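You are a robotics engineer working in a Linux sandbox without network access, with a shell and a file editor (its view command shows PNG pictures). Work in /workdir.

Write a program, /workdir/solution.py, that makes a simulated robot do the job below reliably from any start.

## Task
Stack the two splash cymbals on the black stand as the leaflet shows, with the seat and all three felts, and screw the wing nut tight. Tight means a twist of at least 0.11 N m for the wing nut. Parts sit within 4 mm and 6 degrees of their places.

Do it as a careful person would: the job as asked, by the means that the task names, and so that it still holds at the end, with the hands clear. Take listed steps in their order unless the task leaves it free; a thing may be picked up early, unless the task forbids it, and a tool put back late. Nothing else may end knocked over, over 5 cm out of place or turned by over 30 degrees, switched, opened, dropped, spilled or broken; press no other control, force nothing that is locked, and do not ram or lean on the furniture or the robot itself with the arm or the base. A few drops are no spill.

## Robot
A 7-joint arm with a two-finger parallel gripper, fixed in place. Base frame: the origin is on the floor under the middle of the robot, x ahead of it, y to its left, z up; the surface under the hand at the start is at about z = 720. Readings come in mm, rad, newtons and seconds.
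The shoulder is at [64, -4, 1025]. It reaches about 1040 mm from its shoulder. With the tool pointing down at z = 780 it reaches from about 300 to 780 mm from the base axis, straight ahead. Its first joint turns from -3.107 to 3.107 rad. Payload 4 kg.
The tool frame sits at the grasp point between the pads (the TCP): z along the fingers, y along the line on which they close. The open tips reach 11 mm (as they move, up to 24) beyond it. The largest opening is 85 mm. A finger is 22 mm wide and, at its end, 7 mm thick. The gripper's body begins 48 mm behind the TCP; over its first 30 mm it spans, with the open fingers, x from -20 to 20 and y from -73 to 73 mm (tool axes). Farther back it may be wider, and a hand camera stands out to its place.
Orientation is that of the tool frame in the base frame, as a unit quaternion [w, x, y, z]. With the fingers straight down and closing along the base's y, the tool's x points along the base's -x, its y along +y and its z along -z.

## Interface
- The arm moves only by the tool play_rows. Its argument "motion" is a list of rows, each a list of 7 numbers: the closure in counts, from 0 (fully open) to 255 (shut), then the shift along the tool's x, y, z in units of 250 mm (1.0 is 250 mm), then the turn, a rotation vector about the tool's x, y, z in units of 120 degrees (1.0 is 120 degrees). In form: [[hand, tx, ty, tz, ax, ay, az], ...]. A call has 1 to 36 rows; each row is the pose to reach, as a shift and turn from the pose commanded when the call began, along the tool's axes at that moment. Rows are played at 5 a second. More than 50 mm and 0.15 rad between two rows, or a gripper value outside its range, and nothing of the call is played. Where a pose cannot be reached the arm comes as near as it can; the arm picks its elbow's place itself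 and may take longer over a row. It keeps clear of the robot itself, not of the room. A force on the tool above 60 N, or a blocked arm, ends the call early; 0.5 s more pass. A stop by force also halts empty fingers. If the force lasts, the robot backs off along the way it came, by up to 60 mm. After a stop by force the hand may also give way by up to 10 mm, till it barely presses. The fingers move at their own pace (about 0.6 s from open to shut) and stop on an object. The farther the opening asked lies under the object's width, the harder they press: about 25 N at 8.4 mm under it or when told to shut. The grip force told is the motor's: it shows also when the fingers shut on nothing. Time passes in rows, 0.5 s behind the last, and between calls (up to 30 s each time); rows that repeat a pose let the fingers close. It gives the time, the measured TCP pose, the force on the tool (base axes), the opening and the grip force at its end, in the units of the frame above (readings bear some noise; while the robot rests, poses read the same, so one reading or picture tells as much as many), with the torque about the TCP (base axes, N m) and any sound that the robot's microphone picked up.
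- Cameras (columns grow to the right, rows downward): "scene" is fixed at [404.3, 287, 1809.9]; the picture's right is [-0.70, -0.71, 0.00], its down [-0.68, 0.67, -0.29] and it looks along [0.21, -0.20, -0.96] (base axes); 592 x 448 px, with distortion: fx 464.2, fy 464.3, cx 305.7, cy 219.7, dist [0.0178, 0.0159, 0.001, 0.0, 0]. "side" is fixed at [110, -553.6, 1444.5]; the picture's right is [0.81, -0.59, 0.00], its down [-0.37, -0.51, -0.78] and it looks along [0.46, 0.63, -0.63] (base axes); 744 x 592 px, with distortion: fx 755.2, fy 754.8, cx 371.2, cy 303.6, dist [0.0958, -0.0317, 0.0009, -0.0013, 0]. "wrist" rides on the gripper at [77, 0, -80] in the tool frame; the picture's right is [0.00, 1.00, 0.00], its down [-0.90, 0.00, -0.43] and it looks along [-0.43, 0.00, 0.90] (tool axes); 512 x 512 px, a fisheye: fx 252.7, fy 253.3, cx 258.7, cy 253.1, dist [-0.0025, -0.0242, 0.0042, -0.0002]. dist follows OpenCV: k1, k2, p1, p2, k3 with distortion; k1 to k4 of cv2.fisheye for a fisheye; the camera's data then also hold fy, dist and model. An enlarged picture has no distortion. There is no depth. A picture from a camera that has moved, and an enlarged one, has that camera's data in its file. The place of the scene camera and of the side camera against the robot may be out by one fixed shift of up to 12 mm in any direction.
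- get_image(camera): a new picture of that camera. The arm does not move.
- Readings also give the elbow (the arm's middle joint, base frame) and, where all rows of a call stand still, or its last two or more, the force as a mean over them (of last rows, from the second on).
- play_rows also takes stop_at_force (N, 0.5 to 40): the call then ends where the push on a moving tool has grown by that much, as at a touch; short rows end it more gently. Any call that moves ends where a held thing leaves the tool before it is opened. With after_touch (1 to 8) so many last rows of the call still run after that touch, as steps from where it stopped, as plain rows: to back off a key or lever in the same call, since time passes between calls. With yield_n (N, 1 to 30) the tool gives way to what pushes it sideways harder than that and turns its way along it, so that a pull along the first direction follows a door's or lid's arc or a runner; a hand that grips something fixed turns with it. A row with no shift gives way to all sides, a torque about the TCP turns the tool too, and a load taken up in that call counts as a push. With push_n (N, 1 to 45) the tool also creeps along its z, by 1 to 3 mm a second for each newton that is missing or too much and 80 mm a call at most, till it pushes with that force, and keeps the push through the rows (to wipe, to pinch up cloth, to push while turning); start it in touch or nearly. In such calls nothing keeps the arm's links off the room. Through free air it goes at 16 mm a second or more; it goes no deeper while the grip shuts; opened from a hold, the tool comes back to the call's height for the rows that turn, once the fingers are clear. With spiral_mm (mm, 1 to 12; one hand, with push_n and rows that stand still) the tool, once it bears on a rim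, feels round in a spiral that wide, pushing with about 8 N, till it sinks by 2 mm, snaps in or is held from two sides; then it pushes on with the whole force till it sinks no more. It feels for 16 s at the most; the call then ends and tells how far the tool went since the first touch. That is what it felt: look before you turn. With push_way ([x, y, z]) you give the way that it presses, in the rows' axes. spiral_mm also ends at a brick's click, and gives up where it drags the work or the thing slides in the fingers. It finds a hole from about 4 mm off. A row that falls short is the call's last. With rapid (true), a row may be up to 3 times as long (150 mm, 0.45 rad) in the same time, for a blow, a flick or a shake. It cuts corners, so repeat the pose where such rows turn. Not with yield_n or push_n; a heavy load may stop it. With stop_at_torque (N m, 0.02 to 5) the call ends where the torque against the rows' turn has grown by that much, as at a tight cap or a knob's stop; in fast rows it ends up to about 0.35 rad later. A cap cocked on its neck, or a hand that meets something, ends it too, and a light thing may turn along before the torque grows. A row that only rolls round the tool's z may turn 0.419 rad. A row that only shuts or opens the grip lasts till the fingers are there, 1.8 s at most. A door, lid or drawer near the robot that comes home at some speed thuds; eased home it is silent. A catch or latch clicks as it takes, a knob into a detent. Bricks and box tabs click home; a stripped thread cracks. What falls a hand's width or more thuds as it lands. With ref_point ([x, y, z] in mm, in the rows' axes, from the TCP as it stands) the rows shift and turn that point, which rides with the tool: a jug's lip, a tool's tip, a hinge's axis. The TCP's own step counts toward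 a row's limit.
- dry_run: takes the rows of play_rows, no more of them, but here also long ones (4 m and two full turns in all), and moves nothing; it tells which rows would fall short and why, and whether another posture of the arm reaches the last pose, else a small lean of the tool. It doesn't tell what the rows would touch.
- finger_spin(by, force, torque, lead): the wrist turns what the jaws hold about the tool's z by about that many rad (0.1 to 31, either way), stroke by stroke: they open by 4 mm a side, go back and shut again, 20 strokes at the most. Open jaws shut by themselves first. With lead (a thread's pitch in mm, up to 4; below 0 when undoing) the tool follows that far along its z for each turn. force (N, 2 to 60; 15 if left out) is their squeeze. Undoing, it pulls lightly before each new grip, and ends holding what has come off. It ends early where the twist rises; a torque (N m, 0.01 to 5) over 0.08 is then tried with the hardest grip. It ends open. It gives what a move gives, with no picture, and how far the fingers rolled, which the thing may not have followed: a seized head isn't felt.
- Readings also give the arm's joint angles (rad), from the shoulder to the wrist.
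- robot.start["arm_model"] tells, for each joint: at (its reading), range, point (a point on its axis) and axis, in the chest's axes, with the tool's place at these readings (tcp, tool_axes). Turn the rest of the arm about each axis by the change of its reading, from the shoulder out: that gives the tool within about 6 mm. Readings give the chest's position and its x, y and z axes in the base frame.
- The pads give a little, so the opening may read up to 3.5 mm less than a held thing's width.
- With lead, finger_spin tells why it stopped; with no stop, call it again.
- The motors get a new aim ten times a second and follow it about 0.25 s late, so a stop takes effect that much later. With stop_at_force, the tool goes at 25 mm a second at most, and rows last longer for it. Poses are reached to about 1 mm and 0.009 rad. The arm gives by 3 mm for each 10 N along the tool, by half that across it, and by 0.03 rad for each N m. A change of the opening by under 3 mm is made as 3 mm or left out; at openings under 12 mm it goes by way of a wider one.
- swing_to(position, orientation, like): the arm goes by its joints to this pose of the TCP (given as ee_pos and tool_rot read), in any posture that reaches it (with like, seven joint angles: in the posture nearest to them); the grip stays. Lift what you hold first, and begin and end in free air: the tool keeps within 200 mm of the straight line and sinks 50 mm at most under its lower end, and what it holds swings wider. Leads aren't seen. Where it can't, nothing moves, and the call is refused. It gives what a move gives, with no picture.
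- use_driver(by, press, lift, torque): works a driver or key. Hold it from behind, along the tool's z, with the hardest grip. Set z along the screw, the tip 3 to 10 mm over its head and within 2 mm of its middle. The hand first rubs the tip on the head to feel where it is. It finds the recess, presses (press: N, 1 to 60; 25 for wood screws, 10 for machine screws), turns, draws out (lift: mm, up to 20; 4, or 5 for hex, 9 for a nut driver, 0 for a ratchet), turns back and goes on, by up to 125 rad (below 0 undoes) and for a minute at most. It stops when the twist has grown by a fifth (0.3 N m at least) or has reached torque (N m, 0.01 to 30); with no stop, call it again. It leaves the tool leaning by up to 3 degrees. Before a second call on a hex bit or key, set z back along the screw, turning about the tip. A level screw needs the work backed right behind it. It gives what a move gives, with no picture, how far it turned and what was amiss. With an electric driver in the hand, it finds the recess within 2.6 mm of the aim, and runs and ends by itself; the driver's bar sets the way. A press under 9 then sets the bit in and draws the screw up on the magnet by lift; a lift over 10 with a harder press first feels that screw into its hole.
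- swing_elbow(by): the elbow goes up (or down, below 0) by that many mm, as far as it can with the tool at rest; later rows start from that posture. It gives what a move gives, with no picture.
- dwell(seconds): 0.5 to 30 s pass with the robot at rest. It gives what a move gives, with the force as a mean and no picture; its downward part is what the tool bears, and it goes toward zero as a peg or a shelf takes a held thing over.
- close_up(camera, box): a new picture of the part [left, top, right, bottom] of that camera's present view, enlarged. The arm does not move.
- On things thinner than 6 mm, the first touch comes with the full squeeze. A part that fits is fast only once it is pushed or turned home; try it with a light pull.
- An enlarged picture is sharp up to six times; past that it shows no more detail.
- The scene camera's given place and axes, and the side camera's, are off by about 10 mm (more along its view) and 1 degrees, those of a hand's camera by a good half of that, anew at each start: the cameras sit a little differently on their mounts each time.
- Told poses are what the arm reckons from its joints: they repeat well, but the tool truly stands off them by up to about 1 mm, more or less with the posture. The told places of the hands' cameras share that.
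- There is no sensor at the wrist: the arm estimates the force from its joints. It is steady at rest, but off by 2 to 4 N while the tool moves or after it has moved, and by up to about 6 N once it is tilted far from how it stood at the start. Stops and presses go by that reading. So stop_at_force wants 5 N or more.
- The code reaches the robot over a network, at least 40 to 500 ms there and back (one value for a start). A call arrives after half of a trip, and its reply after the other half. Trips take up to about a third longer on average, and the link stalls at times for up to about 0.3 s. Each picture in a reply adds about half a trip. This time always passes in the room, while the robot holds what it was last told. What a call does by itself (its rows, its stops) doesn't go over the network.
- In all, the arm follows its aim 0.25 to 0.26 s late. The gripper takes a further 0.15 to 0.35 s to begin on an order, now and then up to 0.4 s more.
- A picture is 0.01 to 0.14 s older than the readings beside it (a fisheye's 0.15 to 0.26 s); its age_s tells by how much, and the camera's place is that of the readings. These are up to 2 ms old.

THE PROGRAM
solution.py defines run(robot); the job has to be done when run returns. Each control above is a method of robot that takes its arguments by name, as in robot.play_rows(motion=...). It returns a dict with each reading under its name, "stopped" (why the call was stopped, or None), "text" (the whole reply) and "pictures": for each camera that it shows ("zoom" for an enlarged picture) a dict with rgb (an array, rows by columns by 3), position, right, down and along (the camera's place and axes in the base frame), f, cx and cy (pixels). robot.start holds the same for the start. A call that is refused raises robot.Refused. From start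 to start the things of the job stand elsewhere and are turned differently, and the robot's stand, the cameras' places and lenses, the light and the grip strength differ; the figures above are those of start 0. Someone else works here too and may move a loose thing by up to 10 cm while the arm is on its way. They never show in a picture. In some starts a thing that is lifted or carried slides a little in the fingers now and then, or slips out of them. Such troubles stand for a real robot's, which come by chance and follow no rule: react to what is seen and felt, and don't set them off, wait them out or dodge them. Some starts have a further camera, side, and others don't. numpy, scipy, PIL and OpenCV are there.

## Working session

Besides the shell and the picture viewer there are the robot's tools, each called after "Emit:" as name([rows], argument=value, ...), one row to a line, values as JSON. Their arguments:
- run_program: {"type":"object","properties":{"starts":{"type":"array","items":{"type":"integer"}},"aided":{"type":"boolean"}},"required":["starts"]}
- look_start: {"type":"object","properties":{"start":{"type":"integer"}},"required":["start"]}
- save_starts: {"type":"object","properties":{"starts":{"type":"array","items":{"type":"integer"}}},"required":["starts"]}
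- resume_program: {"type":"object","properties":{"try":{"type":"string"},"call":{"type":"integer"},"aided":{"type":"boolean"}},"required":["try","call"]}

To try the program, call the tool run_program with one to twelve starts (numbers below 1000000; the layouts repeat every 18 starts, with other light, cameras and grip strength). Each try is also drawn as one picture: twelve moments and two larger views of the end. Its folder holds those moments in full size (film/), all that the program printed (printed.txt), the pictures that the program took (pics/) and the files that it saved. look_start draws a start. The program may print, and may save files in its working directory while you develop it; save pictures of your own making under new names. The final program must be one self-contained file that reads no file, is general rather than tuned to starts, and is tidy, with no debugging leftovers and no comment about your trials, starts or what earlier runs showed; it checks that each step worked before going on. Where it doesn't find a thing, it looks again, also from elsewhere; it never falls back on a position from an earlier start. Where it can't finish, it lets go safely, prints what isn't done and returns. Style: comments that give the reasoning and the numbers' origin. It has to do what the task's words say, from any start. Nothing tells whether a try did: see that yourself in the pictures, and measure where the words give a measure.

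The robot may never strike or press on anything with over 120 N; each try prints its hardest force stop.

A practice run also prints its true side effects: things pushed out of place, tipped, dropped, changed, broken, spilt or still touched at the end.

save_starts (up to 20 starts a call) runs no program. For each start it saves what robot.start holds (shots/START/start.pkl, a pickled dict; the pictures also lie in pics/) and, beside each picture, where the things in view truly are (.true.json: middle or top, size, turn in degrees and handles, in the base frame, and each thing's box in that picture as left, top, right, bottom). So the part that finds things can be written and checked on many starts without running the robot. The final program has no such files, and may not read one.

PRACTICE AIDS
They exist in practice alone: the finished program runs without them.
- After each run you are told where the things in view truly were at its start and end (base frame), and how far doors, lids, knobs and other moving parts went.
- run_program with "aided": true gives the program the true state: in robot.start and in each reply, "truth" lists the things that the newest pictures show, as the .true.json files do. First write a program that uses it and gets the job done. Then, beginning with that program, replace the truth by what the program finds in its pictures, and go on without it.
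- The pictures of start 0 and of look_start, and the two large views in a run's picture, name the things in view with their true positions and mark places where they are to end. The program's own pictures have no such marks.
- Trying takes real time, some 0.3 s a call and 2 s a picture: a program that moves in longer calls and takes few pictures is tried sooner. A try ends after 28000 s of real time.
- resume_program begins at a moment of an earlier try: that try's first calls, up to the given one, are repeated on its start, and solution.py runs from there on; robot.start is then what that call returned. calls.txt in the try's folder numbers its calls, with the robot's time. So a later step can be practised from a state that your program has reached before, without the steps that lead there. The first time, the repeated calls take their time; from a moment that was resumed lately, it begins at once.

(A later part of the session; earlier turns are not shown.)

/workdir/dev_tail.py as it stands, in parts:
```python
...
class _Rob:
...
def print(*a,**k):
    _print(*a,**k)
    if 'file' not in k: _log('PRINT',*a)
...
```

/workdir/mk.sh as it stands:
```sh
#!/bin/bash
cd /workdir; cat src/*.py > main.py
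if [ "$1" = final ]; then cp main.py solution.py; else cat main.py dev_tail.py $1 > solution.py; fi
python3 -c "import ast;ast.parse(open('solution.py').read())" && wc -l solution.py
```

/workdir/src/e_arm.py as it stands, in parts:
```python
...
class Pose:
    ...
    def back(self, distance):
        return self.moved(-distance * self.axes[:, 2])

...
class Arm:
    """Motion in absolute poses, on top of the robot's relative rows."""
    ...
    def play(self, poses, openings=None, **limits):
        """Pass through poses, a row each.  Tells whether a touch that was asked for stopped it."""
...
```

Emit:
run_program(starts=[44,45,46,47,48,49,50,51,52,53,54,55], aided=true)

```text
start 44: the program ran to its end; ended at 889 s after 439 calls; force stops 0; side effects: none; picture: runs/016_start44/film.png
truly, at the start (base frame, mm): cymbal stand middle [633.0, 9.0, 795.0], turned -93.0 degrees; cymbal seat middle [468.0, -88.0, 743.0], turned 169.0 degrees; cymbal felt middle [604.0, 246.0, 726.0], turned 46.0 degrees; large splash cymbal middle [498.0, 246.0, 780.0], turned -72.0 degrees; cymbal felt middle [782.0, -108.0, 726.0], turned -118.0 degrees; small splash cymbal middle [570.0, -287.0, 781.0], turned -92.0 degrees; cymbal felt middle [675.0, -133.0, 726.0], turned 83.0 degrees; wing nut middle [333.0, -193.0, 732.0], turned 66.0 degrees; cymbal rest middle [498.0, 246.0, 760.0], turned -72.0 degrees; pin cap middle [461.0, 735.0, 726.0], turned -90.0 degrees
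truly, at the end (base frame, mm): cymbal stand middle [630.0, 7.0, 795.0], turned -99.0 degrees; cymbal seat middle [630.0, 8.0, 828.0], turned 173.0 degrees; cymbal felt middle [631.0, 8.0, 833.0], turned 25.0 degrees; large splash cymbal middle [630.0, 7.0, 815.0], turned -92.0 degrees; cymbal felt middle [630.0, 8.0, 847.0], turned -51.0 degrees; small splash cymbal middle [630.0, 7.0, 831.0], turned -88.0 degrees; cymbal felt middle [631.0, 7.0, 819.0], turned 71.0 degrees; wing nut middle [630.0, 7.0, 866.0], turned -17.0 degrees; cymbal rest middle [498.0, 246.0, 760.0], turned -72.0 degrees; cymbal rest middle [570.0, -287.0, 760.0], turned -92.0 degrees; leaflet middle [905.0, 214.0, 853.0], turned -94.0 degrees
Stopped: the wing nut does not get tight.  Not on the stand: nothing.  The wing nut is not tight.

start 45: the program ran to its end; ended at 756 s after 418 calls; force stops 0; side effects: none; picture: runs/016_start45/film.png
truly, at the start (base frame, mm): cymbal stand middle [711.0, 27.0, 795.0], turned -98.0 degrees; cymbal seat middle [455.0, 236.0, 743.0], turned 101.0 degrees; cymbal felt middle [564.0, 67.0, 726.0], turned -95.0 degrees; large splash cymbal middle [517.0, 408.0, 780.0], turned -97.0 degrees; cymbal felt middle [555.0, -39.0, 726.0], turned 130.0 degrees; small splash cymbal middle [548.0, -189.0, 781.0], turned -81.0 degrees; cymbal felt middle [469.0, 30.0, 726.0], turned 131.0 degrees; wing nut middle [378.0, -103.0, 732.0], turned 129.0 degrees; cymbal rest middle [548.0, -189.0, 760.0], turned -81.0 degrees
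truly, at the end (base frame, mm): cymbal stand middle [712.0, 26.0, 795.0], turned -101.0 degrees; cymbal seat middle [712.0, 26.0, 828.0], turned 67.0 degrees; cymbal felt middle [713.0, 25.0, 847.0], turned 121.0 degrees; large splash cymbal middle [713.0, 26.0, 815.0], turned -114.0 degrees; cymbal felt middle [713.0, 25.0, 833.0], turned 96.0 degrees; small splash cymbal middle [712.0, 25.0, 831.0], turned -83.0 degrees; cymbal felt middle [712.0, 26.0, 819.0], turned 107.0 degrees; wing nut middle [712.0, 26.0, 866.0], turned 25.0 degrees; cymbal rest middle [548.0, -189.0, 760.0], turned -81.0 degrees
truly, parts that move: window handle turns from 0 (shut) to 90 (open) degrees: 0 at the start, 0 to 0 on the way, 0 at the end
With the felt: the felt is no longer where it was.  Looking again.
The stack is complete and the wing nut is tight.

start 46: the program ran to its end; ended at 605 s after 309 calls; force stops 0; side effects: none; picture: runs/016_start46/film.png
truly, at the start (base frame, mm): cymbal stand middle [689.0, -7.0, 795.0], turned 108.0 degrees; cymbal seat middle [718.0, 137.0, 743.0], turned -99.0 degrees; cymbal felt middle [464.0, -188.0, 726.0], turned 125.0 degrees; large splash cymbal middle [582.0, 310.0, 780.0], turned -97.0 degrees; cymbal felt middle [458.0, -53.0, 726.0], turned 167.0 degrees; small splash cymbal middle [751.0, -214.0, 781.0], turned -65.0 degrees; cymbal felt middle [632.0, -147.0, 726.0], turned -70.0 degrees; wing nut middle [511.0, 112.0, 732.0], turned -124.0 degrees; cymbal rest middle [751.0, -214.0, 760.0], turned -65.0 degrees
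truly, at the end (base frame, mm): cymbal stand middle [691.0, -8.0, 795.0], turned 109.0 degrees; cymbal seat middle [692.0, -8.0, 828.0], turned 108.0 degrees; cymbal felt middle [692.0, -8.0, 832.0], turned 153.0 degrees; large splash cymbal middle [691.0, -8.0, 814.0], turned -127.0 degrees; cymbal felt middle [691.0, -7.0, 819.0], turned 170.0 degrees; small splash cymbal middle [692.0, -8.0, 830.0], turned -64.0 degrees; cymbal felt middle [692.0, -7.0, 847.0], turned 20.0 degrees; wing nut middle [691.0, -8.0, 866.0], turned -115.0 degrees
The stack is complete and the wing nut is tight.

start 47: the program ran to its end; ended at 781 s after 449 calls; force stops 0; side effects: none; picture: runs/016_start47/film.png
truly, at the start (base frame, mm): cymbal stand middle [651.0, -36.0, 795.0], turned -97.0 degrees; cymbal seat middle [480.0, -145.0, 743.0], turned -117.0 degrees; cymbal felt middle [487.0, 35.0, 726.0], turned -144.0 degrees; large splash cymbal middle [620.0, 219.0, 780.0], turned -109.0 degrees; cymbal felt middle [835.0, -122.0, 726.0], turned 157.0 degrees; small splash cymbal middle [638.0, -361.0, 781.0], turned -101.0 degrees; cymbal felt middle [788.0, 81.0, 726.0], turned -139.0 degrees; wing nut middle [670.0, -194.0, 732.0], turned 111.0 degrees; cymbal rest middle [620.0, 219.0, 760.0], turned -109.0 degrees
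truly, at the end (base frame, mm): cymbal stand middle [654.0, -33.0, 795.0], turned -113.0 degrees; cymbal seat middle [654.0, -33.0, 828.0], turned -118.0 degrees; cymbal felt middle [655.0, -33.0, 819.0], turned -149.0 degrees; large splash cymbal middle [654.0, -32.0, 815.0], turned -129.0 degrees; cymbal felt middle [654.0, -34.0, 847.0], turned 126.0 degrees; small splash cymbal middle [653.0, -33.0, 830.0], turned -111.0 degrees; cymbal felt middle [653.0, -33.0, 833.0], turned 160.0 degrees; wing nut middle [654.0, -33.0, 866.0], turned -69.0 degrees; cymbal rest middle [620.0, 219.0, 760.0], turned -109.0 degrees; cymbal rest middle [639.0, -361.0, 760.0], turned -101.0 degrees; leaflet middle [948.0, 188.0, 853.0], turned -92.0 degrees
Stopped: the wing nut does not get tight.  Not on the stand: nothing.  The wing nut is not tight.

start 48: the program ran to its end; ended at 678 s after 380 calls; force stops 0; side effects: none; picture: runs/016_start48/film.png
truly, at the start (base frame, mm): cymbal stand middle [542.0, 72.0, 795.0], turned 179.0 degrees; cymbal seat middle [451.0, -49.0, 743.0], turned -31.0 degrees; cymbal felt middle [638.0, 226.0, 726.0], turned -47.0 degrees; large splash cymbal middle [562.0, 368.0, 780.0], turned -59.0 degrees; cymbal felt middle [720.0, 20.0, 726.0], turned 45.0 degrees; small splash cymbal middle [700.0, -276.0, 781.0], turned -70.0 degrees; cymbal felt middle [482.0, 187.0, 726.0], turned 15.0 degrees; wing nut middle [544.0, -240.0, 732.0], turned 16.0 degrees; cymbal rest middle [562.0, 368.0, 760.0], turned -59.0 degrees
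truly, at the end (base frame, mm): cymbal stand middle [542.0, 72.0, 795.0], turned 179.0 degrees; cymbal seat middle [542.0, 72.0, 828.0], turned -12.0 degrees; cymbal felt middle [542.0, 72.0, 833.0], turned -97.0 degrees; large splash cymbal middle [541.0, 71.0, 815.0], turned -64.0 degrees; cymbal felt middle [542.0, 73.0, 847.0], turned 53.0 degrees; small splash cymbal middle [542.0, 72.0, 831.0], turned -56.0 degrees; cymbal felt middle [542.0, 72.0, 819.0], turned 15.0 degrees; wing nut middle [542.0, 72.0, 866.0], turned -140.0 degrees
The stack is complete and the wing nut is tight.

start 49: the program ran to its end; ended at 441 s after 290 calls; force stops 0; side effects: none; picture: runs/016_start49/film.png
truly, at the start (base frame, mm): cymbal stand middle [729.0, 95.0, 795.0], turned -87.0 degrees; cymbal seat middle [720.0, 280.0, 743.0], turned 117.0 degrees; cymbal felt middle [659.0, -264.0, 726.0], turned 65.0 degrees; large splash cymbal middle [588.0, 357.0, 780.0], turned -71.0 degrees; cymbal felt middle [473.0, -99.0, 726.0], turned 109.0 degrees; small splash cymbal middle [538.0, -250.0, 781.0], turned -109.0 degrees; cymbal felt middle [511.0, 43.0, 726.0], turned 149.0 degrees; wing nut middle [610.0, 88.0, 732.0], turned -63.0 degrees; cymbal rest middle [588.0, 357.0, 760.0], turned -71.0 degrees
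truly, at the end (base frame, mm): cymbal stand middle [729.0, 95.0, 795.0], turned -87.0 degrees; cymbal seat middle [729.0, 96.0, 828.0], turned 114.0 degrees; cymbal felt middle [729.0, 96.0, 848.0], turned 90.0 degrees; large splash cymbal middle [729.0, 96.0, 816.0], turned -70.0 degrees; cymbal felt middle [730.0, 96.0, 819.0], turned 114.0 degrees; small splash cymbal middle [729.0, 95.0, 832.0], turned -104.0 degrees; cymbal felt middle [729.0, 96.0, 834.0], turned 139.0 degrees; wing nut middle [492.0, 151.0, 731.0], turned -45.0 degrees; leaflet middle [963.0, 318.0, 853.0], turned -88.0 degrees; cymbal rest middle [588.0, 357.0, 760.0], turned -71.0 degrees; cymbal rest middle [539.0, -250.0, 760.0], turned -109.0 degrees
solution.py:798: RuntimeWarning: overflow encountered in multiply
  self.to_wall = np.minimum(cv2.distanceTransform(1 - walls, cv2.DIST_L2, 5) * self.MAP_STEP, 500)
With the wing nut: the held thing left the tool; the commanded pose is now the measured one.  Looking again.
Stopped: the wing nut is not on the rod.  Not on the stand: nothing.  The wing nut is not tight.

start 50: the program ran to its end; ended at 788 s after 393 calls; force stops 0; side effects: none; picture: runs/016_start50/film.png
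truly, at the start (base frame, mm): cymbal stand middle [679.0, 18.0, 795.0], turned -29.0 degrees; cymbal seat middle [466.0, 206.0, 743.0], turned 69.0 degrees; cymbal felt middle [523.0, 76.0, 726.0], turned 167.0 degrees; large splash cymbal middle [580.0, 412.0, 780.0], turned -115.0 degrees; cymbal felt middle [488.0, -46.0, 726.0], turned 100.0 degrees; small splash cymbal middle [684.0, -201.0, 781.0], turned -75.0 degrees; cymbal felt middle [556.0, 173.0, 726.0], turned 65.0 degrees; wing nut middle [569.0, -208.0, 732.0], turned -141.0 degrees; cymbal rest middle [684.0, -201.0, 760.0], turned -75.0 degrees
truly, at the end (base frame, mm): cymbal stand middle [680.0, 18.0, 795.0], turned -29.0 degrees; cymbal seat middle [680.0, 18.0, 828.0], turned 39.0 degrees; cymbal felt middle [680.0, 18.0, 833.0], turned 162.0 degrees; large splash cymbal middle [679.0, 18.0, 815.0], turned -130.0 degrees; cymbal felt middle [681.0, 18.0, 819.0], turned 109.0 degrees; small splash cymbal middle [680.0, 17.0, 831.0], turned -76.0 degrees; cymbal felt middle [680.0, 18.0, 847.0], turned 47.0 degrees; wing nut middle [680.0, 18.0, 866.0], turned -10.0 degrees
The stack is complete and the wing nut is tight.

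start 51: the program ran to its end; ended at 558 s after 371 calls; force stops 0; side effects: none; picture: runs/016_start51/film.png
truly, at the start (base frame, mm): cymbal stand middle [595.0, -60.0, 795.0], turned -94.0 degrees; cymbal seat middle [568.0, 115.0, 743.0], turned 26.0 degrees; cymbal felt middle [752.0, -174.0, 726.0], turned 16.0 degrees; large splash cymbal middle [743.0, 255.0, 780.0], turned -83.0 degrees; cymbal felt middle [565.0, -181.0, 726.0], turned -164.0 degrees; small splash cymbal middle [627.0, -342.0, 781.0], turned -83.0 degrees; cymbal felt middle [728.0, -249.0, 726.0], turned -75.0 degrees; wing nut middle [777.0, -56.0, 732.0], turned 178.0 degrees; cymbal rest middle [743.0, 255.0, 760.0], turned -83.0 degrees
truly, at the end (base frame, mm): cymbal stand middle [595.0, -60.0, 795.0], turned -94.0 degrees; cymbal seat middle [595.0, -60.0, 828.0], turned 9.0 degrees; cymbal felt middle [595.0, -60.0, 848.0], turned 98.0 degrees; large splash cymbal middle [595.0, -59.0, 816.0], turned -86.0 degrees; cymbal felt middle [594.0, -60.0, 819.0], turned -125.0 degrees; small splash cymbal middle [595.0, -59.0, 832.0], turned -78.0 degrees; cymbal felt middle [596.0, -60.0, 834.0], turned -54.0 degrees; wing nut middle [646.0, 77.0, 731.0], turned 157.0 degrees; cymbal rest middle [627.0, -342.0, 760.0], turned -83.0 degrees; cymbal rest middle [743.0, 255.0, 760.0], turned -83.0 degrees
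With the wing nut: stopped in row 5: the held thing left the tool; the commanded pose is now the measured one.  Looking again.
With the wing nut: stopped in row 4: the held thing left the tool; the commanded pose is now the measured one.  Looking again.
With the wing nut: stopped in row 5: the held thing left the tool; the commanded pose is now the measured one.  Looking again.
Stopped: the arm fell short of its pose.  Not on the stand: nothing.  The wing nut is not tight.

start 52: the program ran to its end; ended at 361 s after 221 calls; force stops 0; side effects: none; picture: runs/016_start52/film.png
truly, at the start (base frame, mm): cymbal stand middle [615.0, 38.0, 795.0], turned -93.0 degrees; cymbal seat middle [530.0, 155.0, 743.0], turned -111.0 degrees; cymbal felt middle [475.0, -87.0, 726.0], turned -70.0 degrees; large splash cymbal middle [670.0, 367.0, 780.0], turned -90.0 degrees; cymbal felt middle [745.0, -68.0, 726.0], turned 85.0 degrees; small splash cymbal middle [740.0, -276.0, 781.0], turned -74.0 degrees; cymbal felt middle [712.0, 201.0, 726.0], turned -125.0 degrees; wing nut middle [833.0, -123.0, 732.0], turned 128.0 degrees; cymbal rest middle [740.0, -276.0, 760.0], turned -74.0 degrees
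truly, at the end (base frame, mm): cymbal stand middle [615.0, 38.0, 795.0], turned -93.0 degrees; cymbal seat middle [615.0, 38.0, 828.0], turned -142.0 degrees; cymbal felt middle [616.0, 39.0, 819.0], turned -61.0 degrees; large splash cymbal middle [616.0, 39.0, 816.0], turned -96.0 degrees; cymbal felt middle [615.0, 39.0, 848.0], turned 109.0 degrees; small splash cymbal middle [615.0, 38.0, 832.0], turned -69.0 degrees; cymbal felt middle [616.0, 38.0, 834.0], turned -179.0 degrees; wing nut middle [588.0, -51.0, 731.0], turned -160.0 degrees; cymbal rest middle [671.0, 367.0, 760.0], turned -90.0 degrees; cymbal rest middle [740.0, -276.0, 760.0], turned -74.0 degrees
With the seat: the arm fell short of its pose.  Looking again.
With the wing nut: stopped in row 7: the held thing left the tool; the commanded pose is now the measured one.  Looking again.
Stopped: the wing nut is not on the rod.  Not on the stand: nothing.  The wing nut is not tight.

start 53: the program ran to its end; ended at 304 s after 176 calls; force stops 0; side effects: none; picture: runs/016_start53/film.png
truly, at the start (base frame, mm): cymbal stand middle [555.0, 65.0, 795.0], turned -102.0 degrees; cymbal seat middle [407.0, 298.0, 743.0], turned 34.0 degrees; cymbal felt middle [728.0, 108.0, 726.0], turned 174.0 degrees; large splash cymbal middle [530.0, 331.0, 780.0], turned -95.0 degrees; cymbal felt middle [430.0, 5.0, 726.0], turned -108.0 degrees; small splash cymbal middle [587.0, -249.0, 781.0], turned -91.0 degrees; cymbal felt middle [430.0, 172.0, 726.0], turned -30.0 degrees; wing nut middle [586.0, -164.0, 732.0], turned 14.0 degrees; cymbal rest middle [587.0, -249.0, 760.0], turned -91.0 degrees; cymbal rest middle [530.0, 331.0, 760.0], turned -95.0 degrees
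truly, at the end (base frame, mm): cymbal stand middle [555.0, 65.0, 795.0], turned -102.0 degrees; cymbal seat middle [555.0, 65.0, 828.0], turned 15.0 degrees; cymbal felt middle [658.0, 114.0, 726.0], turned 173.0 degrees; large splash cymbal middle [554.0, 65.0, 816.0], turned -110.0 degrees; cymbal felt middle [554.0, 65.0, 834.0], turned 45.0 degrees; small splash cymbal middle [555.0, 65.0, 832.0], turned -71.0 degrees; cymbal felt middle [555.0, 64.0, 819.0], turned -37.0 degrees; wing nut middle [586.0, -164.0, 732.0], turned 14.0 degrees; cymbal rest middle [587.0, -248.0, 760.0], turned -91.0 degrees
With the felt: the felt is no longer where it was.  Looking again.
With the felt: no felt is in sight and in reach.  Looking again.
With the felt: no felt is in sight and in reach.  Looking again.
With the felt: no felt is in sight and in reach.  Looking again.
With the felt: no felt is in sight and in reach.  Looking again.
With the felt: no felt is in sight and in reach.  Looking again.
Stopped: the felt could not be put on.  Not on the stand: felt, wing nut.  The wing nut is not tight.

start 54: the program ran to its end; ended at 718 s after 366 calls; force stops 0; side effects: none; picture: runs/016_start54/film.png
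truly, at the start (base frame, mm): cymbal stand middle [690.0, 80.0, 795.0], turned -91.0 degrees; cymbal seat middle [670.0, 208.0, 743.0], turned -92.0 degrees; cymbal felt middle [495.0, -203.0, 726.0], turned 57.0 degrees; large splash cymbal middle [677.0, 344.0, 780.0], turned -65.0 degrees; cymbal felt middle [743.0, -56.0, 726.0], turned 140.0 degrees; small splash cymbal middle [714.0, -256.0, 781.0], turned -92.0 degrees; cymbal felt middle [561.0, -40.0, 726.0], turned -74.0 degrees; wing nut middle [633.0, -94.0, 732.0], turned -151.0 degrees
truly, at the end (base frame, mm): cymbal stand middle [691.0, 81.0, 795.0], turned -91.0 degrees; cymbal seat middle [691.0, 81.0, 828.0], turned -151.0 degrees; cymbal felt middle [691.0, 81.0, 819.0], turned 91.0 degrees; large splash cymbal middle [691.0, 81.0, 815.0], turned -66.0 degrees; cymbal felt middle [691.0, 80.0, 847.0], turned -121.0 degrees; small splash cymbal middle [691.0, 80.0, 831.0], turned -93.0 degrees; cymbal felt middle [691.0, 81.0, 833.0], turned -65.0 degrees; wing nut middle [691.0, 81.0, 866.0], turned 6.0 degrees
The stack is complete and the wing nut is tight.

start 55: the program ran to its end; ended at 314 s after 282 calls; force stops 0; side effects: none; picture: runs/016_start55/film.png
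truly, at the start (base frame, mm): cymbal stand middle [686.0, -6.0, 795.0], turned -91.0 degrees; cymbal seat middle [842.0, -46.0, 743.0], turned -98.0 degrees; cymbal felt middle [629.0, 109.0, 726.0], turned -11.0 degrees; large splash cymbal middle [608.0, 271.0, 780.0], turned -79.0 degrees; cymbal felt middle [475.0, 0.0, 726.0], turned -177.0 degrees; small splash cymbal middle [765.0, -236.0, 781.0], turned -70.0 degrees; cymbal felt middle [484.0, 90.0, 726.0], turned 114.0 degrees; wing nut middle [618.0, -318.0, 732.0], turned -57.0 degrees
truly, at the end (base frame, mm): cymbal stand middle [687.0, -7.0, 795.0], turned -91.0 degrees; cymbal seat middle [687.0, -7.0, 828.0], turned -114.0 degrees; cymbal felt middle [629.0, 109.0, 726.0], turned -11.0 degrees; large splash cymbal middle [687.0, -7.0, 816.0], turned -69.0 degrees; cymbal felt middle [686.0, -7.0, 819.0], turned -147.0 degrees; small splash cymbal middle [765.0, -236.0, 781.0], turned -70.0 degrees; cymbal felt middle [484.0, 90.0, 726.0], turned 114.0 degrees; wing nut middle [618.0, -318.0, 732.0], turned -57.0 degrees
With the seat: the seat has moved.  Looking again.
With the large cymbal: the large cymbal is not on its rest.  Looking again.
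With the large cymbal: the large cymbal is not on its rest.  Looking again.
With the large cymbal: the large cymbal is not on its rest.  Looking again.
With the large cymbal: the large cymbal is not on its rest.  Looking again.
With the large cymbal: the large cymbal is not on its rest.  Looking again.
Stopped: the large cymbal could not be put on.  Not on the stand: large cymbal, felt, small cymbal, felt, wing nut.  The wing nut is not tight.
```

```bash
cd /workdir && for s in 49 51 52; do echo == $s; awk '/GRIP wing/ && !f {c++} /grip<pick/ {l=$0} /left the tool/ && /#/ {print l; print $0; g=3} /TRUE wing/ && g>0 {print; g=0}' runs/016_start$s/log.txt | sed 's/; the commanded pose is now the measured one//; s/, / /g; s/  */ /g' | cut -c1-190; done; grep -h "TRUE wing" runs/016_start49/log.txt runs/016_start51/log.txt runs/016_start52/log.txt | sed 's/  */ /g' | cut -c1-90 | awk 'NR<45'
```

```text
== 49
 296.9 #180 grip<pick<take 3 p [604.4 93.2 749.1] F [0.9 0.3 1.2] Tz -0.07 w 21.6 33.1 q3/7 0.215 0.883 
 302.4 #182 swing<<genexpr><travel 0 p [440.0 139.4 903.4] F [-0.6 -0.1 0.6] Tz -0.08 w 0.0 26.3 q3/7 0.005 0.731 STOP the held thing left the tool
 302.4 TRUE wing nut [492.0 151.0 731.0] tilt 90 yaw -45.0 [719.0 744.0]
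== 51
 304.1 #189 grip<pick<take 3 p [771.3 -57.6 748.9] F [1.2 -0.5 -0.2] Tz 0.14 w 22.0 30.0 q3/7 0.007 0.08 
 305.5 #190 move<pick<take 9 p [743.7 -56.3 847.5] F [0.4 0.3 -1.0] Tz 0.08 w 0.0 23.9 q3/7 0.009 0.073 STOP stopped in row 5: the held thing left the tool
 305.5 TRUE wing nut [762.0 -55.0 732.0] tilt 0 yaw 162.0 [720.0 745.0]
 356.1 #224 grip<pick<take 3 p [687.4 88.5 746.9] F [1.7 0.7 -1.2] Tz 0.03 w 21.2 29.8 q3/7 -0.002 -1.391 
 357.4 #225 move<pick<take 8 p [687.0 88.3 839.9] F [0.8 1.4 -0.6] Tz 0.04 w 0.0 24.3 q3/7 0.009 -1.393 STOP stopped in row 4: the held thing left the tool
 357.4 TRUE wing nut [686.0 85.0 732.0] tilt 0 yaw 115.0 [720.0 745.0]
 379.4 #241 grip<pick<take 3 p [685.8 86.1 747.0] F [-0.1 2.6 1.3] Tz 0.07 w 21.6 29.7 q3/7 -0.012 1.473 
 380.7 #242 move<pick<take 8 p [686.1 84.3 863.8] F [0.9 1.6 -0.6] Tz 0.05 w 0.0 24.1 q3/7 -0.026 1.468 STOP stopped in row 5: the held thing left the tool
 380.7 TRUE wing nut [646.0 77.0 731.0] tilt 90 yaw 157.0 [712.0 750.0]
== 52
 338.8 #202 grip<pick<take 3 p [680.1 -130.3 746.9] F [-0.1 0.8 1.3] Tz 0.18 w 21.6 43.0 q3/7 -0.037 1.272 
 340.7 #203 move<pick<take 8 p [680.1 -129.6 906.9] F [-1.6 0.8 0.8] Tz 0.16 w 0.0 34.8 q3/7 -0.012 1.288 STOP stopped in row 7: the held thing left the tool
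 340.7 TRUE wing nut [589.0 -51.0 731.0] tilt 90 yaw -160.0 [712.0 750.0]
 7.5 TRUE wing nut [610.0, 88.0, 732.0] tilt 0 yaw -63.0 [720.0, 745.0]
 296.9 TRUE wing nut [610.0, 88.0, 733.0] tilt 0 yaw -63.0 [720.0, 745.0]
 299.5 TRUE wing nut [510.0, 174.0, 920.0] tilt 0 yaw -63.0 [908.0, 933.0]
 302.4 TRUE wing nut [492.0, 151.0, 731.0] tilt 90 yaw -45.0 [719.0, 744.0]
 7.8 TRUE wing nut [777.0, -56.0, 732.0] tilt 0 yaw 178.0 [720.0, 745.0]
 304.1 TRUE wing nut [777.0, -58.0, 733.0] tilt 0 yaw 178.0 [720.0, 745.0]
 305.5 TRUE wing nut [762.0, -55.0, 732.0] tilt 0 yaw 162.0 [720.0, 745.0]
 324.4 TRUE wing nut [762.0, -56.0, 733.0] tilt 0 yaw 162.0 [720.0, 745.0]
 326.8 TRUE wing nut [713.0, -41.0, 920.0] tilt 0 yaw 162.0 [907.0, 932.0]
 330.8 TRUE wing nut [665.0, 134.0, 919.0] tilt 0 yaw 120.0 [907.0, 932.0]
 332.6 TRUE wing nut [690.0, 89.0, 747.0] tilt 1 yaw 120.0 [735.0, 760.0]
 333.8 TRUE wing nut [690.0, 89.0, 733.0] tilt 1 yaw 120.0 [721.0, 746.0]
 335.3 TRUE wing nut [690.0, 89.0, 732.0] tilt 0 yaw 120.0 [720.0, 745.0]
 356.1 TRUE wing nut [687.0, 88.0, 733.0] tilt 1 yaw 123.0 [720.0, 745.0]
 357.4 TRUE wing nut [686.0, 85.0, 732.0] tilt 0 yaw 115.0 [720.0, 745.0]
 379.4 TRUE wing nut [686.0, 85.0, 733.0] tilt 0 yaw 115.0 [720.0, 745.0]
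 380.7 TRUE wing nut [646.0, 77.0, 731.0] tilt 90 yaw 157.0 [712.0, 750.0]
 7.5 TRUE wing nut [833.0, -123.0, 732.0] tilt 0 yaw 128.0 [720.0, 745.0]
 303.0 TRUE wing nut [832.0, -124.0, 733.0] tilt 1 yaw 128.0 [720.0, 745.0]
 305.4 TRUE wing nut [801.0, -84.0, 919.0] tilt 1 yaw 128.0 [906.0, 932.0]
 312.8 TRUE wing nut [648.0, -167.0, 919.0] tilt 1 yaw -130.0 [907.0, 932.0]
 314.6 TRUE wing nut [680.0, -129.0, 747.0] tilt 1 yaw -130.0 [735.0, 760.0]
 315.9 TRUE wing nut [681.0, -129.0, 733.0] tilt 1 yaw -130.0 [721.0, 746.0]
 317.5 TRUE wing nut [681.0, -129.0, 732.0] tilt 0 yaw -130.0 [720.0, 745.0]
 338.8 TRUE wing nut [681.0, -129.0, 733.0] tilt 0 yaw -130.0 [720.0, 745.0]
 340.7 TRUE wing nut [589.0, -51.0, 731.0] tilt 90 yaw -160.0 [712.0, 750.0]
 341.9 TRUE wing nut [588.0, -51.0, 731.0] tilt 90 yaw -160.0 [713.0, 750.0]
```

```bash
cd /workdir && for s in 44 45 46 47 48 49 50 51 52 54; do echo -n "$s: "; grep "grip<pick" runs/016_start$s/log.txt | sed -E 's/.* p \[[^]]* ([0-9.]+)\] F.* w ([0-9.]+) ([0-9.]+) .*/\1:\2\/\3/' | tr '\n' ' '; echo; done
cat > x_nut.py <<'EOF'

def run(robot):
    r=_Rob(robot); arm=Arm(r); arm.opening=0
    def tr():
        t=[t for t in arm.reply['truth'] if t['name']=='wing nut'][0]
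        print(arm.reply['t'],arm.pose.position,arm.width,arm.reply['gripper_force'],t['centre'],t['tilt'],t['foot_top_z'])
    r.close_up(camera='wrist',box=[170,230,346,406])
    try:
        for k in range(9):
            arm.play([arm.aim.back(10),arm.aim.back(20)]); tr()
            if k%2: r.close_up(camera='wrist',box=[170,230,346,406])
        r.dwell(seconds=5)
        arm.play([arm.aim]); tr()
    except Trouble as t: print(t); tr()
EOF
./mk.sh x_nut.py
```

```text
44: 764.1:12.5/37.9 747.6:27.0/36.0 747.5:26.2/36.5 750.3:26.2/37.5 748.1:25.5/37.6 746.6:22.0/37.6 
45: 764.3:11.6/37.8 747.7:25.7/38.1 747.5:26.1/38.0 747.3:26.4/37.7 746.6:22.1/38.2 
46: 763.9:12.0/39.2 747.5:25.7/37.8 747.4:25.7/36.6 747.3:25.2/38.6 747.2:22.1/38.8 
47: 764.7:12.3/22.8 747.1:27.3/22.7 749.8:27.6/19.9 748.0:27.9/19.0 749.6:26.7/21.8 747.7:27.9/22.1 747.2:21.9/22.7 
48: 764.7:11.5/41.6 747.9:26.2/38.9 747.7:25.5/39.8 747.7:25.2/42.0 747.5:22.0/41.6 
49: 766.4:12.0/32.5 764.5:12.0/32.9 748.0:26.5/27.3 747.4:25.2/30.7 747.5:26.0/31.0 749.1:21.6/33.1 
50: 764.1:12.4/38.7 747.5:26.0/35.9 747.5:26.4/37.8 747.8:25.6/37.8 747.3:22.0/39.0 
51: 763.9:11.9/29.7 747.6:26.6/29.8 749.8:26.3/28.8 747.7:26.3/28.3 749.6:27.4/28.7 747.7:26.6/28.2 748.9:22.0/30.0 749.4:22.0/30.0 746.9:21.2/29.8 747.0:21.6/29.7 
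52: 764.0:12.3/43.1 747.3:26.0/43.1 747.2:25.5/42.4 747.8:26.0/40.5 749.4:22.1/43.0 746.9:21.6/43.0 
54: 763.9:11.6/39.5 747.5:25.5/38.3 748.2:24.8/39.0 748.2:25.5/38.1 746.9:22.1/39.1 
1525 solution.py
```

Emit:
resume_program(try="016_start51", call=241, aided=true)

```text
start 51: the program ran to its end; ended at 381 s after 3 calls; force stops 0; side effects: none; picture: runs/017_start51/film.png
truly, at the start (base frame, mm): cymbal stand middle [595.0, -60.0, 795.0], turned -94.0 degrees; cymbal seat middle [568.0, 115.0, 743.0], turned 26.0 degrees; cymbal felt middle [752.0, -174.0, 726.0], turned 16.0 degrees; large splash cymbal middle [743.0, 255.0, 780.0], turned -83.0 degrees; cymbal felt middle [565.0, -181.0, 726.0], turned -164.0 degrees; small splash cymbal middle [627.0, -342.0, 781.0], turned -83.0 degrees; cymbal felt middle [728.0, -249.0, 726.0], turned -75.0 degrees; wing nut middle [777.0, -56.0, 732.0], turned 178.0 degrees; cymbal rest middle [743.0, 255.0, 760.0], turned -83.0 degrees
truly, at the end (base frame, mm): cymbal stand middle [595.0, -60.0, 795.0], turned -94.0 degrees; cymbal seat middle [595.0, -60.0, 828.0], turned 9.0 degrees; cymbal felt middle [595.0, -60.0, 848.0], turned 98.0 degrees; large splash cymbal middle [594.0, -60.0, 816.0], turned -86.0 degrees; cymbal felt middle [594.0, -60.0, 819.0], turned -125.0 degrees; small splash cymbal middle [595.0, -60.0, 832.0], turned -78.0 degrees; cymbal felt middle [595.0, -60.0, 834.0], turned -54.0 degrees; wing nut middle [686.0, 84.0, 732.0], turned 113.0 degrees; cymbal rest middle [743.0, 255.0, 760.0], turned -83.0 degrees; leaflet middle [998.0, 202.0, 853.0], turned -98.0 degrees; cymbal rest middle [627.0, -342.0, 760.0], turned -83.0 degrees
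380.4 [685.8  85.2 767.3] 21.6 0.5 [686.0, 84.0, 753.0] 0 [740.0, 765.0]
stopped in row 2: the held thing left the tool; the commanded pose is now the measured one
381.1 [685.8  85.7 778.1] 0.0 24.3 [686.0, 84.0, 732.0] 0 [720.0, 745.0]
```

```bash
cd /workdir && for s in 44 45 46 47 48 49 50 51 52 53 54 55; do echo -n "$s: "; grep "FIND.* line_up<thread" runs/016_start$s/log.txt | sed -E 's/.*add ([a-z]+) .* d \[ *([^]]*)\] tilt ([0-9.]+) sup ([0-9.]+)/\1(\2|\3)/; s/  */ /g' | tr '\n' ' '; grep HELD runs/016_start$s/log.txt | sed -E 's/.*tilt ([0-9.]+).*/\1/' | uniq | tr '\n' ' '; echo; done; echo; grep -h "#.* w [0-9.]* [0-9]\.[0-9] " runs/016_start*/log.txt | awk '{for(i=1;i<=NF;i++) if($i=="w" && $(i+1)<29 && $(i+1)>0.5 && ($(i+1)<13 || $(i+1)>15)) print}' | cut -c1-150 | head
```

```text
44: seat(0.2 -0.8 -0.1|0.1) felt(1.4 -0.5 -0.1|1.7) felt(1.1 0.1 0.9|1.6) felt(1.8 -0.5 1. |1.8) nut(-0.7 1.3 -0.2|0.2) 10.6 10.5 10.6 10.5 10.6 10.7 
45: seat(-0.7 -1.8 -0.5|0.6) felt(0.8 -3.2 1. |1.2) felt(1.1 -2.9 0.9|1.9) felt(-0.4 -2.5 0.7|1.5) nut(0.5 -0.5 -0.3|0.5) 9.4 9.1 9.4 10.0 9.9 
46: seat(1.9 -2.4 -0.6|1.3) felt(0.8 -3.1 0.7|1.1) felt(1.1 -3.2 1.1|1.4) felt(2.4 -3.2 1. |2.2) nut(2.4 0.9 -0. |0.2) 8.3 8.0 9.4 9.5 9.1 
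47: seat(-0.3 -2.1 -0.2|1.8) felt(1. -2.9 1.4|1.2) felt(0.8 -2.7 1.5|0.8) felt(1.7 -3.6 1.3|1.2) nut(1.9 -1.6 0.1|0.8) 9.6 9.7 9.3 10.5 10.6 10.7 10.6 
48: seat(0.7 0. 0.2|1.5) felt(1.7 -0.9 1.5|1.2) felt(0.6 -1. 1.4|0.6) felt(1.5 -2.1 0.7|2.1) nut(-0.6 1.1 0.2|1.0) 8.7 8.6 8.7 9.5 9.8 9.7 9.6 
49: seat(0.2 -1.8 0.3|2.0) felt(1.2 -2.5 1. |0.6) felt(2.6 -2.8 1.5|1.1) felt(1.3 -2.4 1.2|1.2) 9.4 9.3 9.9 10.1 10.2 
50: seat(-0.5 0.6 -0.7|0.4) felt(-1.1 -1.2 0.7|3.6) felt(-0.9 -0.4 0.6|3.6) felt(0.8 -0.2 0.5|0.5) felt(-0.3 1.1 0.4|1.8) felt(0.9 0.8 0.7|1.9) nut(1.9 -0.6 -0.4|0.5) 9.1 10.6 
51: seat(-0.1 -1.7 -0.5|0.3) felt(-1.1 -2.3 0.3|2.0) felt(-0. -2.6 0.5|1.8) felt(-0.8 -2.6 0.3|2.2) 14.3 15.2 15.3 14.7 9.9 10.3 10.2 
52: seat(-0.7 -1.1 -1.3|1.0) felt(0.6 -1.7 1. |1.4) felt(0.6 -1.6 0.2|2.1) felt(1.7 -1.9 0.6|2.1) 8.3 15.0 15.2 24.4 24.5 32.8 33.5 29.3 11.3 11.5 8.2 11.2 11.4 
53: seat(-0.1 -0.3 -0.3|0.2) felt(-0. -0.3 0.5|1.5) felt(-0.2 -0.3 0.7|1.7) 11.4 11.5 11.4 8.8 9.0 8.2 
54: seat(1.5 -1. -0.9|0.5) felt(0.1 -3. 0.2|1.9) felt(1.5 -2.6 0.2|1.9) felt(0.7 -2.8 -0.2|2.3) nut(0.9 -0.4 -0.5|1.5) 9.2 9.0 9.1 9.3 11.2 10.8 10.9 
55: seat(-0.3 0.1 -1.2|1.1) felt(0.6 -1.2 0.8|1.8) 8.3 10.1 10.3 5.0 
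```

```bash
cd /workdir && awk '/CYMBAL/{c++} c==1' runs/016_start52/log.txt | grep "TRUE large\|HELD\|#.*\(cymbal\)" | grep -v close_up | sed -E 's/; the commanded pose is now the measured one//; s/, / /g; s/  */ /g; s/splash cymbal //; s/q3.7 [-0-9.]+ [-0-9.]+//; s/<add//; s/\{[^}]*\}//; s/Tz [-0-9.]+//; s/ rod.*//; s/yaw.*//' | cut -c1-130 | sed -n '5,46p'; echo; grep -n "IS_ON large" -B4 runs/016_start55/log.txt | head -12 | cut -c1-170; grep "fell short" -B3 runs/016_start52/log.txt runs/016_start51/log.txt -h | cut -c1-190
```

```text
 138.3 TRUE large [670.0 367.0 783.0] tilt 12 
 140.2 #80 move<lift_cymbal 6 p [613.2 272.7 817.0] F [-1.3 -2.6 -3.1]  w 2.5 37.6  
 140.2 TRUE large [673.0 368.0 788.0] tilt 23 
 142.4 #81 move<lift_cymbal 8 p [613.0 273.0 939.6] F [-1.5 -0.3 -4.0]  w 2.8 37.7  
 142.4 TRUE large [671.0 366.0 903.0] tilt 28 
 145.6 #82 move<lay_cymbal 12 p [550.9 -51.0 929.9] F [-2.0 -0.1 -2.9]  w 2.8 37.6  
 145.6 TRUE large [618.0 37.0 899.0] tilt 25 
 145.6 TRUE large [618.0 38.0 899.0] tilt 25 
 145.6 HELD [613.1 36. 937.1] tilt 8.3
 148.8 #84 feel<centre_cymbal<lay_cymbal 12  p [551.2 -50.0 872.3] F [-1.9 0.6 -1.4]  w 2.0 37.0  
 148.8 TRUE large [621.0 42.0 859.0] tilt 14 
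 148.8 HELD [621.1 42.7 868.3] tilt 15.0
 150.6 #86 feel<centre_cymbal<lay_cymbal 3  p [543.6 -56.2 880.8] F [-0.9 -1.3 -3.8]  w 2.8 38.1  STOP stopped in row 3: the force
 150.6 TRUE large [610.0 32.0 846.0] tilt 27 
 150.6 HELD [613.6 36.4 876.4] tilt 15.2
 152.4 #88 feel<centre_cymbal<lay_cymbal 4  p [543.1 -55.6 865.8] F [-2.4 -2.0 -3.0]  w 2.5 37.5  
 152.4 TRUE large [611.0 34.0 838.0] tilt 23 
 152.4 HELD [611.2 36.1 847. ] tilt 24.4
 154.5 #90 feel<centre_cymbal<lay_cymbal 3  p [545.3 -53.0 880.2] F [0.4 2.0 -4.3]  w 3.1 37.9  STOP stopped in row 3: the force o
 154.5 TRUE large [611.0 33.0 838.0] tilt 32 
 154.5 HELD [613.5 38.6 861.1] tilt 24.5
 155.5 #92 feel<centre_cymbal<lay_cymbal 1  p [545.3 -53.1 879.5] F [4.3 5.5 -5.5]  w 3.1 38.2  
 155.5 HELD [611. 35.8 847.4] tilt 32.8
 157.1 #94 feel<centre_cymbal<lay_cymbal 3  p [545.8 -53.3 893.4] F [1.1 2.7 -5.8]  w 3.1 37.8  
 157.1 TRUE large [611.0 32.0 851.0] tilt 33 
 157.1 TRUE large [611.0 33.0 851.0] tilt 33 
 157.1 HELD [611.6 35.7 860.2] tilt 33.5
 159.5 #96 feel<lay_cymbal 8  p [545.4 -55.5 863.2] F [-1.2 0.6 -1.5]  w 2.8 38.0  
 159.5 TRUE large [612.0 33.0 827.0] tilt 28 
 159.5 HELD [612.5 34.8 836.4] tilt 29.3
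 161.4 #98 grip<let_go<leave_cymbal 3 p [545.4 -55.5 863.2] F [-1.8 0.6 -1.4]  w 14.0 0.6  
 161.4 TRUE large [613.0 34.0 825.0] tilt 26 
 163.8 #99 move<leave_cymbal<lay_cymbal 9 p [519.2 -92.1 863.7] F [-1.8 -0.5 -1.0]  w 14.0 0.0  
 163.8 TRUE large [616.0 39.0 816.0] tilt 0 
 165.4 #100 move<leave_cymbal<lay_cymbal 5 p [519.2 -91.9 1000.4] F [-0.7 -1.0 -1.1]  w 14.0 0.1  

248- 195.3 #117 swing<<genexpr><travel 0  p [399.8, 0.3, 1060.2] F [-0.5, -0.8, -0.7] Tz 0.0 w 14.0 0.0 q3/7 0.003 0.003 
249- 195.3 #118 close_up wrist [184, 29, 339, 153] close<is_on<add
250- 195.3    FIND f052 find_rod<is_on<add large [687.2  -5.1 825.7] d [1.6 2.4 0. ] tilt 0.2 sup 0.78
251- 195.3    FIND f053 find_rod<is_on<add tip [684.3  -5.7 871. ] d [-2.9 -0.6  0. ] tilt 0.0 sup 0.50
252: 195.3    IS_ON large cymbal False
--
314- 219.5    BENCH [685.6  -7.5 720. ] [('wing', [621.0, -318.0], 124.0), ('small', [769.0, -234.0], 0.0), ('felt', [482.0, 88.0], 0.0), ('felt', [628.0, 110.0], 0.0)] c
315- 219.5 #152 close_up wrist [184, 28, 340, 152] close<is_on<add
316- 219.5    FIND f074 find_rod<is_on<add large [686.8  -5.1 825.7] d [1.1 2.4 0. ] tilt 0.2 sup 0.74
317- 219.5    FIND f075 find_rod<is_on<add tip [683.3  -4.6 871. ] d [-3.4  0.5  0. ] tilt 0.0 sup 0.54
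318: 219.5    IS_ON large cymbal False
--
  75.8 #34 grip<let_go<thread 3  p [614.1, 37.2, 849.1] F [-1.7, 0.0, -0.2] Tz 0.17 w 30.0 0.1 q3/7 0.01 -0.068 
  75.8       TRUE cymbal seat [615.0, 38.0, 828.0] tilt 0 yaw -131.0 [805.0, 851.0]
  77.2 #35 move<thread<add 4  p [610.2, 29.6, 930.6] F [-1.5, 0.8, 0.3] Tz 0.28 w 30.0 0.1 q3/7 0.019 -0.07 
  77.2 PRINT With the seat: the arm fell short of its pose.  Looking again.
--
 554.5 #369 close_up wrist [198, 246, 344, 363] close<find_nut<screw_down
 554.5    NUT (array([592. , -52. , 854.9]), 0.64, 86.0)
 557.1 #370 wind_back<screw_down<run 9  p [596.9, -45.3, 884.9] F [0.0, 2.7, -1.0] Tz 0.06 w 70.6 0.0 q3/7 -0.377 1.389 
 557.1 PRINT Stopped: the arm fell short of its pose.  Not on the stand: nothing.  The wing nut is not tight.
```

```bash
cd /workdir && cat > sl.sh <<'EOF'
#!/bin/bash
# compact log filter
grep -v "close_up\|get_image" | sed -E 's/; the commanded pose is now the measured one//; s/, / /g; s/  */ /g; s/splash cymbal //; s/<add//; s/<run//; s/<screw_down//; s/\{[^}]*\}//; s/STOP stopped in row/STOP/; s/array//; s/<<genexpr>//; s/: the force.*/ F/; s/: the torq.*/ T/; s/ rod .*//' | cut -c1-${W:-140}
EOF
chmod +x sl.sh; grep "#3[1-5] " runs/016_start52/log.txt | ./sl.sh; echo; awk '/screw_down/{f=1} f' runs/016_start47/log.txt | ./sl.sh | grep -v "move\|wind_back" | sed -E 's/q3.7//; s/ w .* ([-0-9.]+ [-0-9.]+ )/ \1/; s/tilt 0 //; s/TRUE //' | grep -v "felt\|large\|small\|seat" | sed -n '62,112p'
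```

```text
 51.3 #31 move<thread 3 p [615.0 37.0 922.4] F [-0.4 0.6 0.7] Tz 0.13 w 12.3 42.6 q3/7 0.01 -0.058 
 52.8 #32 feel<thread 15  p [614.7 37.4 914.0] F [-2.2 -0.2 1.7] Tz 0.23 w 12.3 43.0 q3/7 0.01 -0.058 STOP 4 F
 73.8 #33 thread 2  p [614.0 37.2 849.2] F [2.9 9.5 7.5] Tz 0.2 w 12.3 43.0 q3/7 0.01 -0.068 
 75.8 #34 grip<let_go<thread 3 p [614.1 37.2 849.1] F [-1.7 0.0 -0.2] Tz 0.17 w 30.0 0.1 q3/7 0.01 -0.068 
 77.2 #35 move<thread 4 p [610.2 29.6 930.6] F [-1.5 0.8 0.3] Tz 0.28 w 30.0 0.1 q3/7 0.019 -0.07 

 520.4 #279 turn 9  p [652.1 -35.8 885.5] F [0.9 5.7 1.1] Tz -0.07 0.396 -1.368 
 522.3 #280 grip 3 p [651.9 -39.0 885.2] F [-1.0 1.0 1.7] Tz -0.12 0.398 -1.372 
 522.3 NUT (([651.3 -35.9 856.6]) 0.93 88.0)
 528.3 NUT (([653. -38.9 856.8]) 0.93 88.0)
 531.7 #285 grip 3 p [652.1 -37.7 885.4] F [-0.7 2.3 0.8] Tz -0.04 -0.361 1.419 
 532.5 #286 turn 1 p [651.9 -37.7 885.4] F [0.5 1.1 0.3] Tz -0.14 -0.332 1.307 
 537.1 #287 turn 22  p [650.5 -36.2 885.3] F [0.4 2.4 0.6] Tz 0.1 0.04 -0.073 STOP 12 T
 539.3 #288 grip 3 p [650.6 -36.3 885.4] F [1.3 2.0 0.6] Tz 0.11 0.04 -0.072 
 539.3 NUT (([650.5 -38.3 856. ]) 0.95 170.0)
 540.9 NUT (([651.8 -38.5 857.3]) 0.96 170.0)
 544.3 #293 grip 3 p [651.3 -36.3 884.3] F [0.3 3.7 2.4] Tz 0.11 0.044 -0.079 
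 545.1 #294 turn 1 p [651.2 -36.2 884.3] F [-0.1 4.5 -0.1] Tz 0.06 0.075 -0.192 
 547.8 #295 turn 10  p [652.1 -35.7 884.1] F [0.9 5.3 1.7] Tz -0.09 0.393 -1.365 
 547.8 wing nut [652.0 -36.0 868.0] yaw -94.0 [856.0 881.0]
 549.8 #296 grip 3 p [652.1 -39.0 884.3] F [0.5 0.5 -0.1] Tz -0.04 0.398 -1.365 
 549.8 NUT (([651.1 -39.7 859.7]) 0.98 86.0)
 555.8 NUT (([653.1 -35. 859.9]) 0.95 86.0)
 559.0 #301 grip 3 p [651.8 -38.1 888.6] F [-0.3 2.0 0.9] Tz -0.21 -0.349 1.386 
 559.8 #302 turn 1 p [651.6 -38.1 888.6] F [-4.3 2.2 1.4] Tz -0.06 -0.321 1.276 
 565.7 #303 turn 22  p [652.3 -34.9 888.0] F [-1.3 3.9 2.3] Tz 0.0 0.393 -1.37 
 567.7 #304 grip 3 p [652.7 -37.4 887.7] F [-0.5 2.8 -0.2] Tz -0.07 0.396 -1.37 
 567.7 NUT (([651.2 -40.1 859.5]) 0.98 88.0)
 573.7 NUT (([653. -38.7 855.8]) 0.96 88.0)
 576.9 #309 grip 3 p [652.0 -40.0 889.0] F [-3.3 2.2 2.0] Tz -0.05 -0.358 1.421 
 577.8 #310 turn 1 p [651.5 -39.9 889.0] F [-2.6 1.6 0.5] Tz -0.01 -0.33 1.311 
 582.8 #311 turn 22  p [652.4 -33.2 888.3] F [-1.1 7.7 3.3] Tz 0.02 0.391 -1.361 
 582.8 wing nut [652.0 -36.0 867.0] yaw -94.0 [855.0 880.0]
 585.3 #312 grip 3 p [652.5 -33.0 888.3] F [0.6 1.2 2.7] Tz 0.02 0.391 -1.365 
 585.3 NUT (([651.5 -36.9 855.3]) 0.99 86.0)
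 591.3 NUT (([653.1 -38.6 855.1]) 0.97 86.0)
 594.7 #317 grip 3 p [651.6 -40.0 884.0] F [-0.8 1.7 0.7] Tz -0.14 -0.353 1.382 
 595.6 #318 turn 1 p [651.2 -39.9 883.9] F [-2.5 2.9 2.1] Tz -0.13 -0.325 1.278 
 601.5 #319 turn 22  p [652.7 -33.2 883.2] F [-3.0 4.7 2.0] Tz -0.2 0.391 -1.363 
 603.9 #320 grip 3 p [652.7 -33.0 883.2] F [0.1 1.2 1.2] Tz -0.21 0.391 -1.363 
 603.9 NUT (([651.6 -36.5 854.7]) 0.98 88.0)
 609.9 NUT (([653.2 -38.8 855.1]) 0.97 88.0)
 613.1 #325 grip 3 p [651.9 -39.2 883.3] F [-0.9 2.8 0.4] Tz -0.07 -0.36 1.414 
 613.9 #326 turn 1 p [651.8 -39.2 883.2] F [-2.2 1.4 3.0] Tz -0.07 -0.332 1.309 
 619.4 #327 turn 22  p [652.1 -36.4 882.9] F [-1.3 2.7 1.5] Tz -0.15 0.225 -0.738 STOP 18 T
 619.4 wing nut [652.0 -36.0 866.0] yaw -39.0 [854.0 879.0]
 621.4 #328 grip 3 p [652.2 -36.5 883.1] F [-0.2 2.2 1.5] Tz -0.12 0.225 -0.738 
 621.4 NUT (([651.2 -37.8 854.5]) 0.95 142.0)
 627.8 NUT (([653.4 -37.5 854.2]) 0.93 142.0)
 631.2 #333 grip 3 p [652.7 -37.1 883.1] F [2.0 3.7 1.3] Tz -0.14 -0.578 2.255 
 632.1 #334 turn 1 p [652.6 -37.2 883.0] F [2.6 3.5 1.9] Tz -0.09 -0.55 2.147 
 633.3 #335 turn 29  p [652.6 -37.4 883.0] F [1.1 2.5 1.6] Tz -0.1 -0.501 1.962 STOP 3 T
 635.3 #336 grip 3 p [652.5 -37.6 882.9] F [0.5 2.1 1.7] Tz -0.03 -0.501 1.963 
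 635.3 NUT (([651.5 -34.6 858.2]) 0.93 130.0)
 636.9 NUT (([653.4 -37.8 854.2]) 0.91 132.0)
 640.4 #341 grip 3 p [652.2 -36.8 886.7] F [-0.1 0.8 1.5] Tz -0.02 -0.532 2.075 
 641.2 #342 turn 1 p [652.3 -37.0 886.7] F [0.8 1.3 0.6] Tz 0.07 -0.503 1.965 
```

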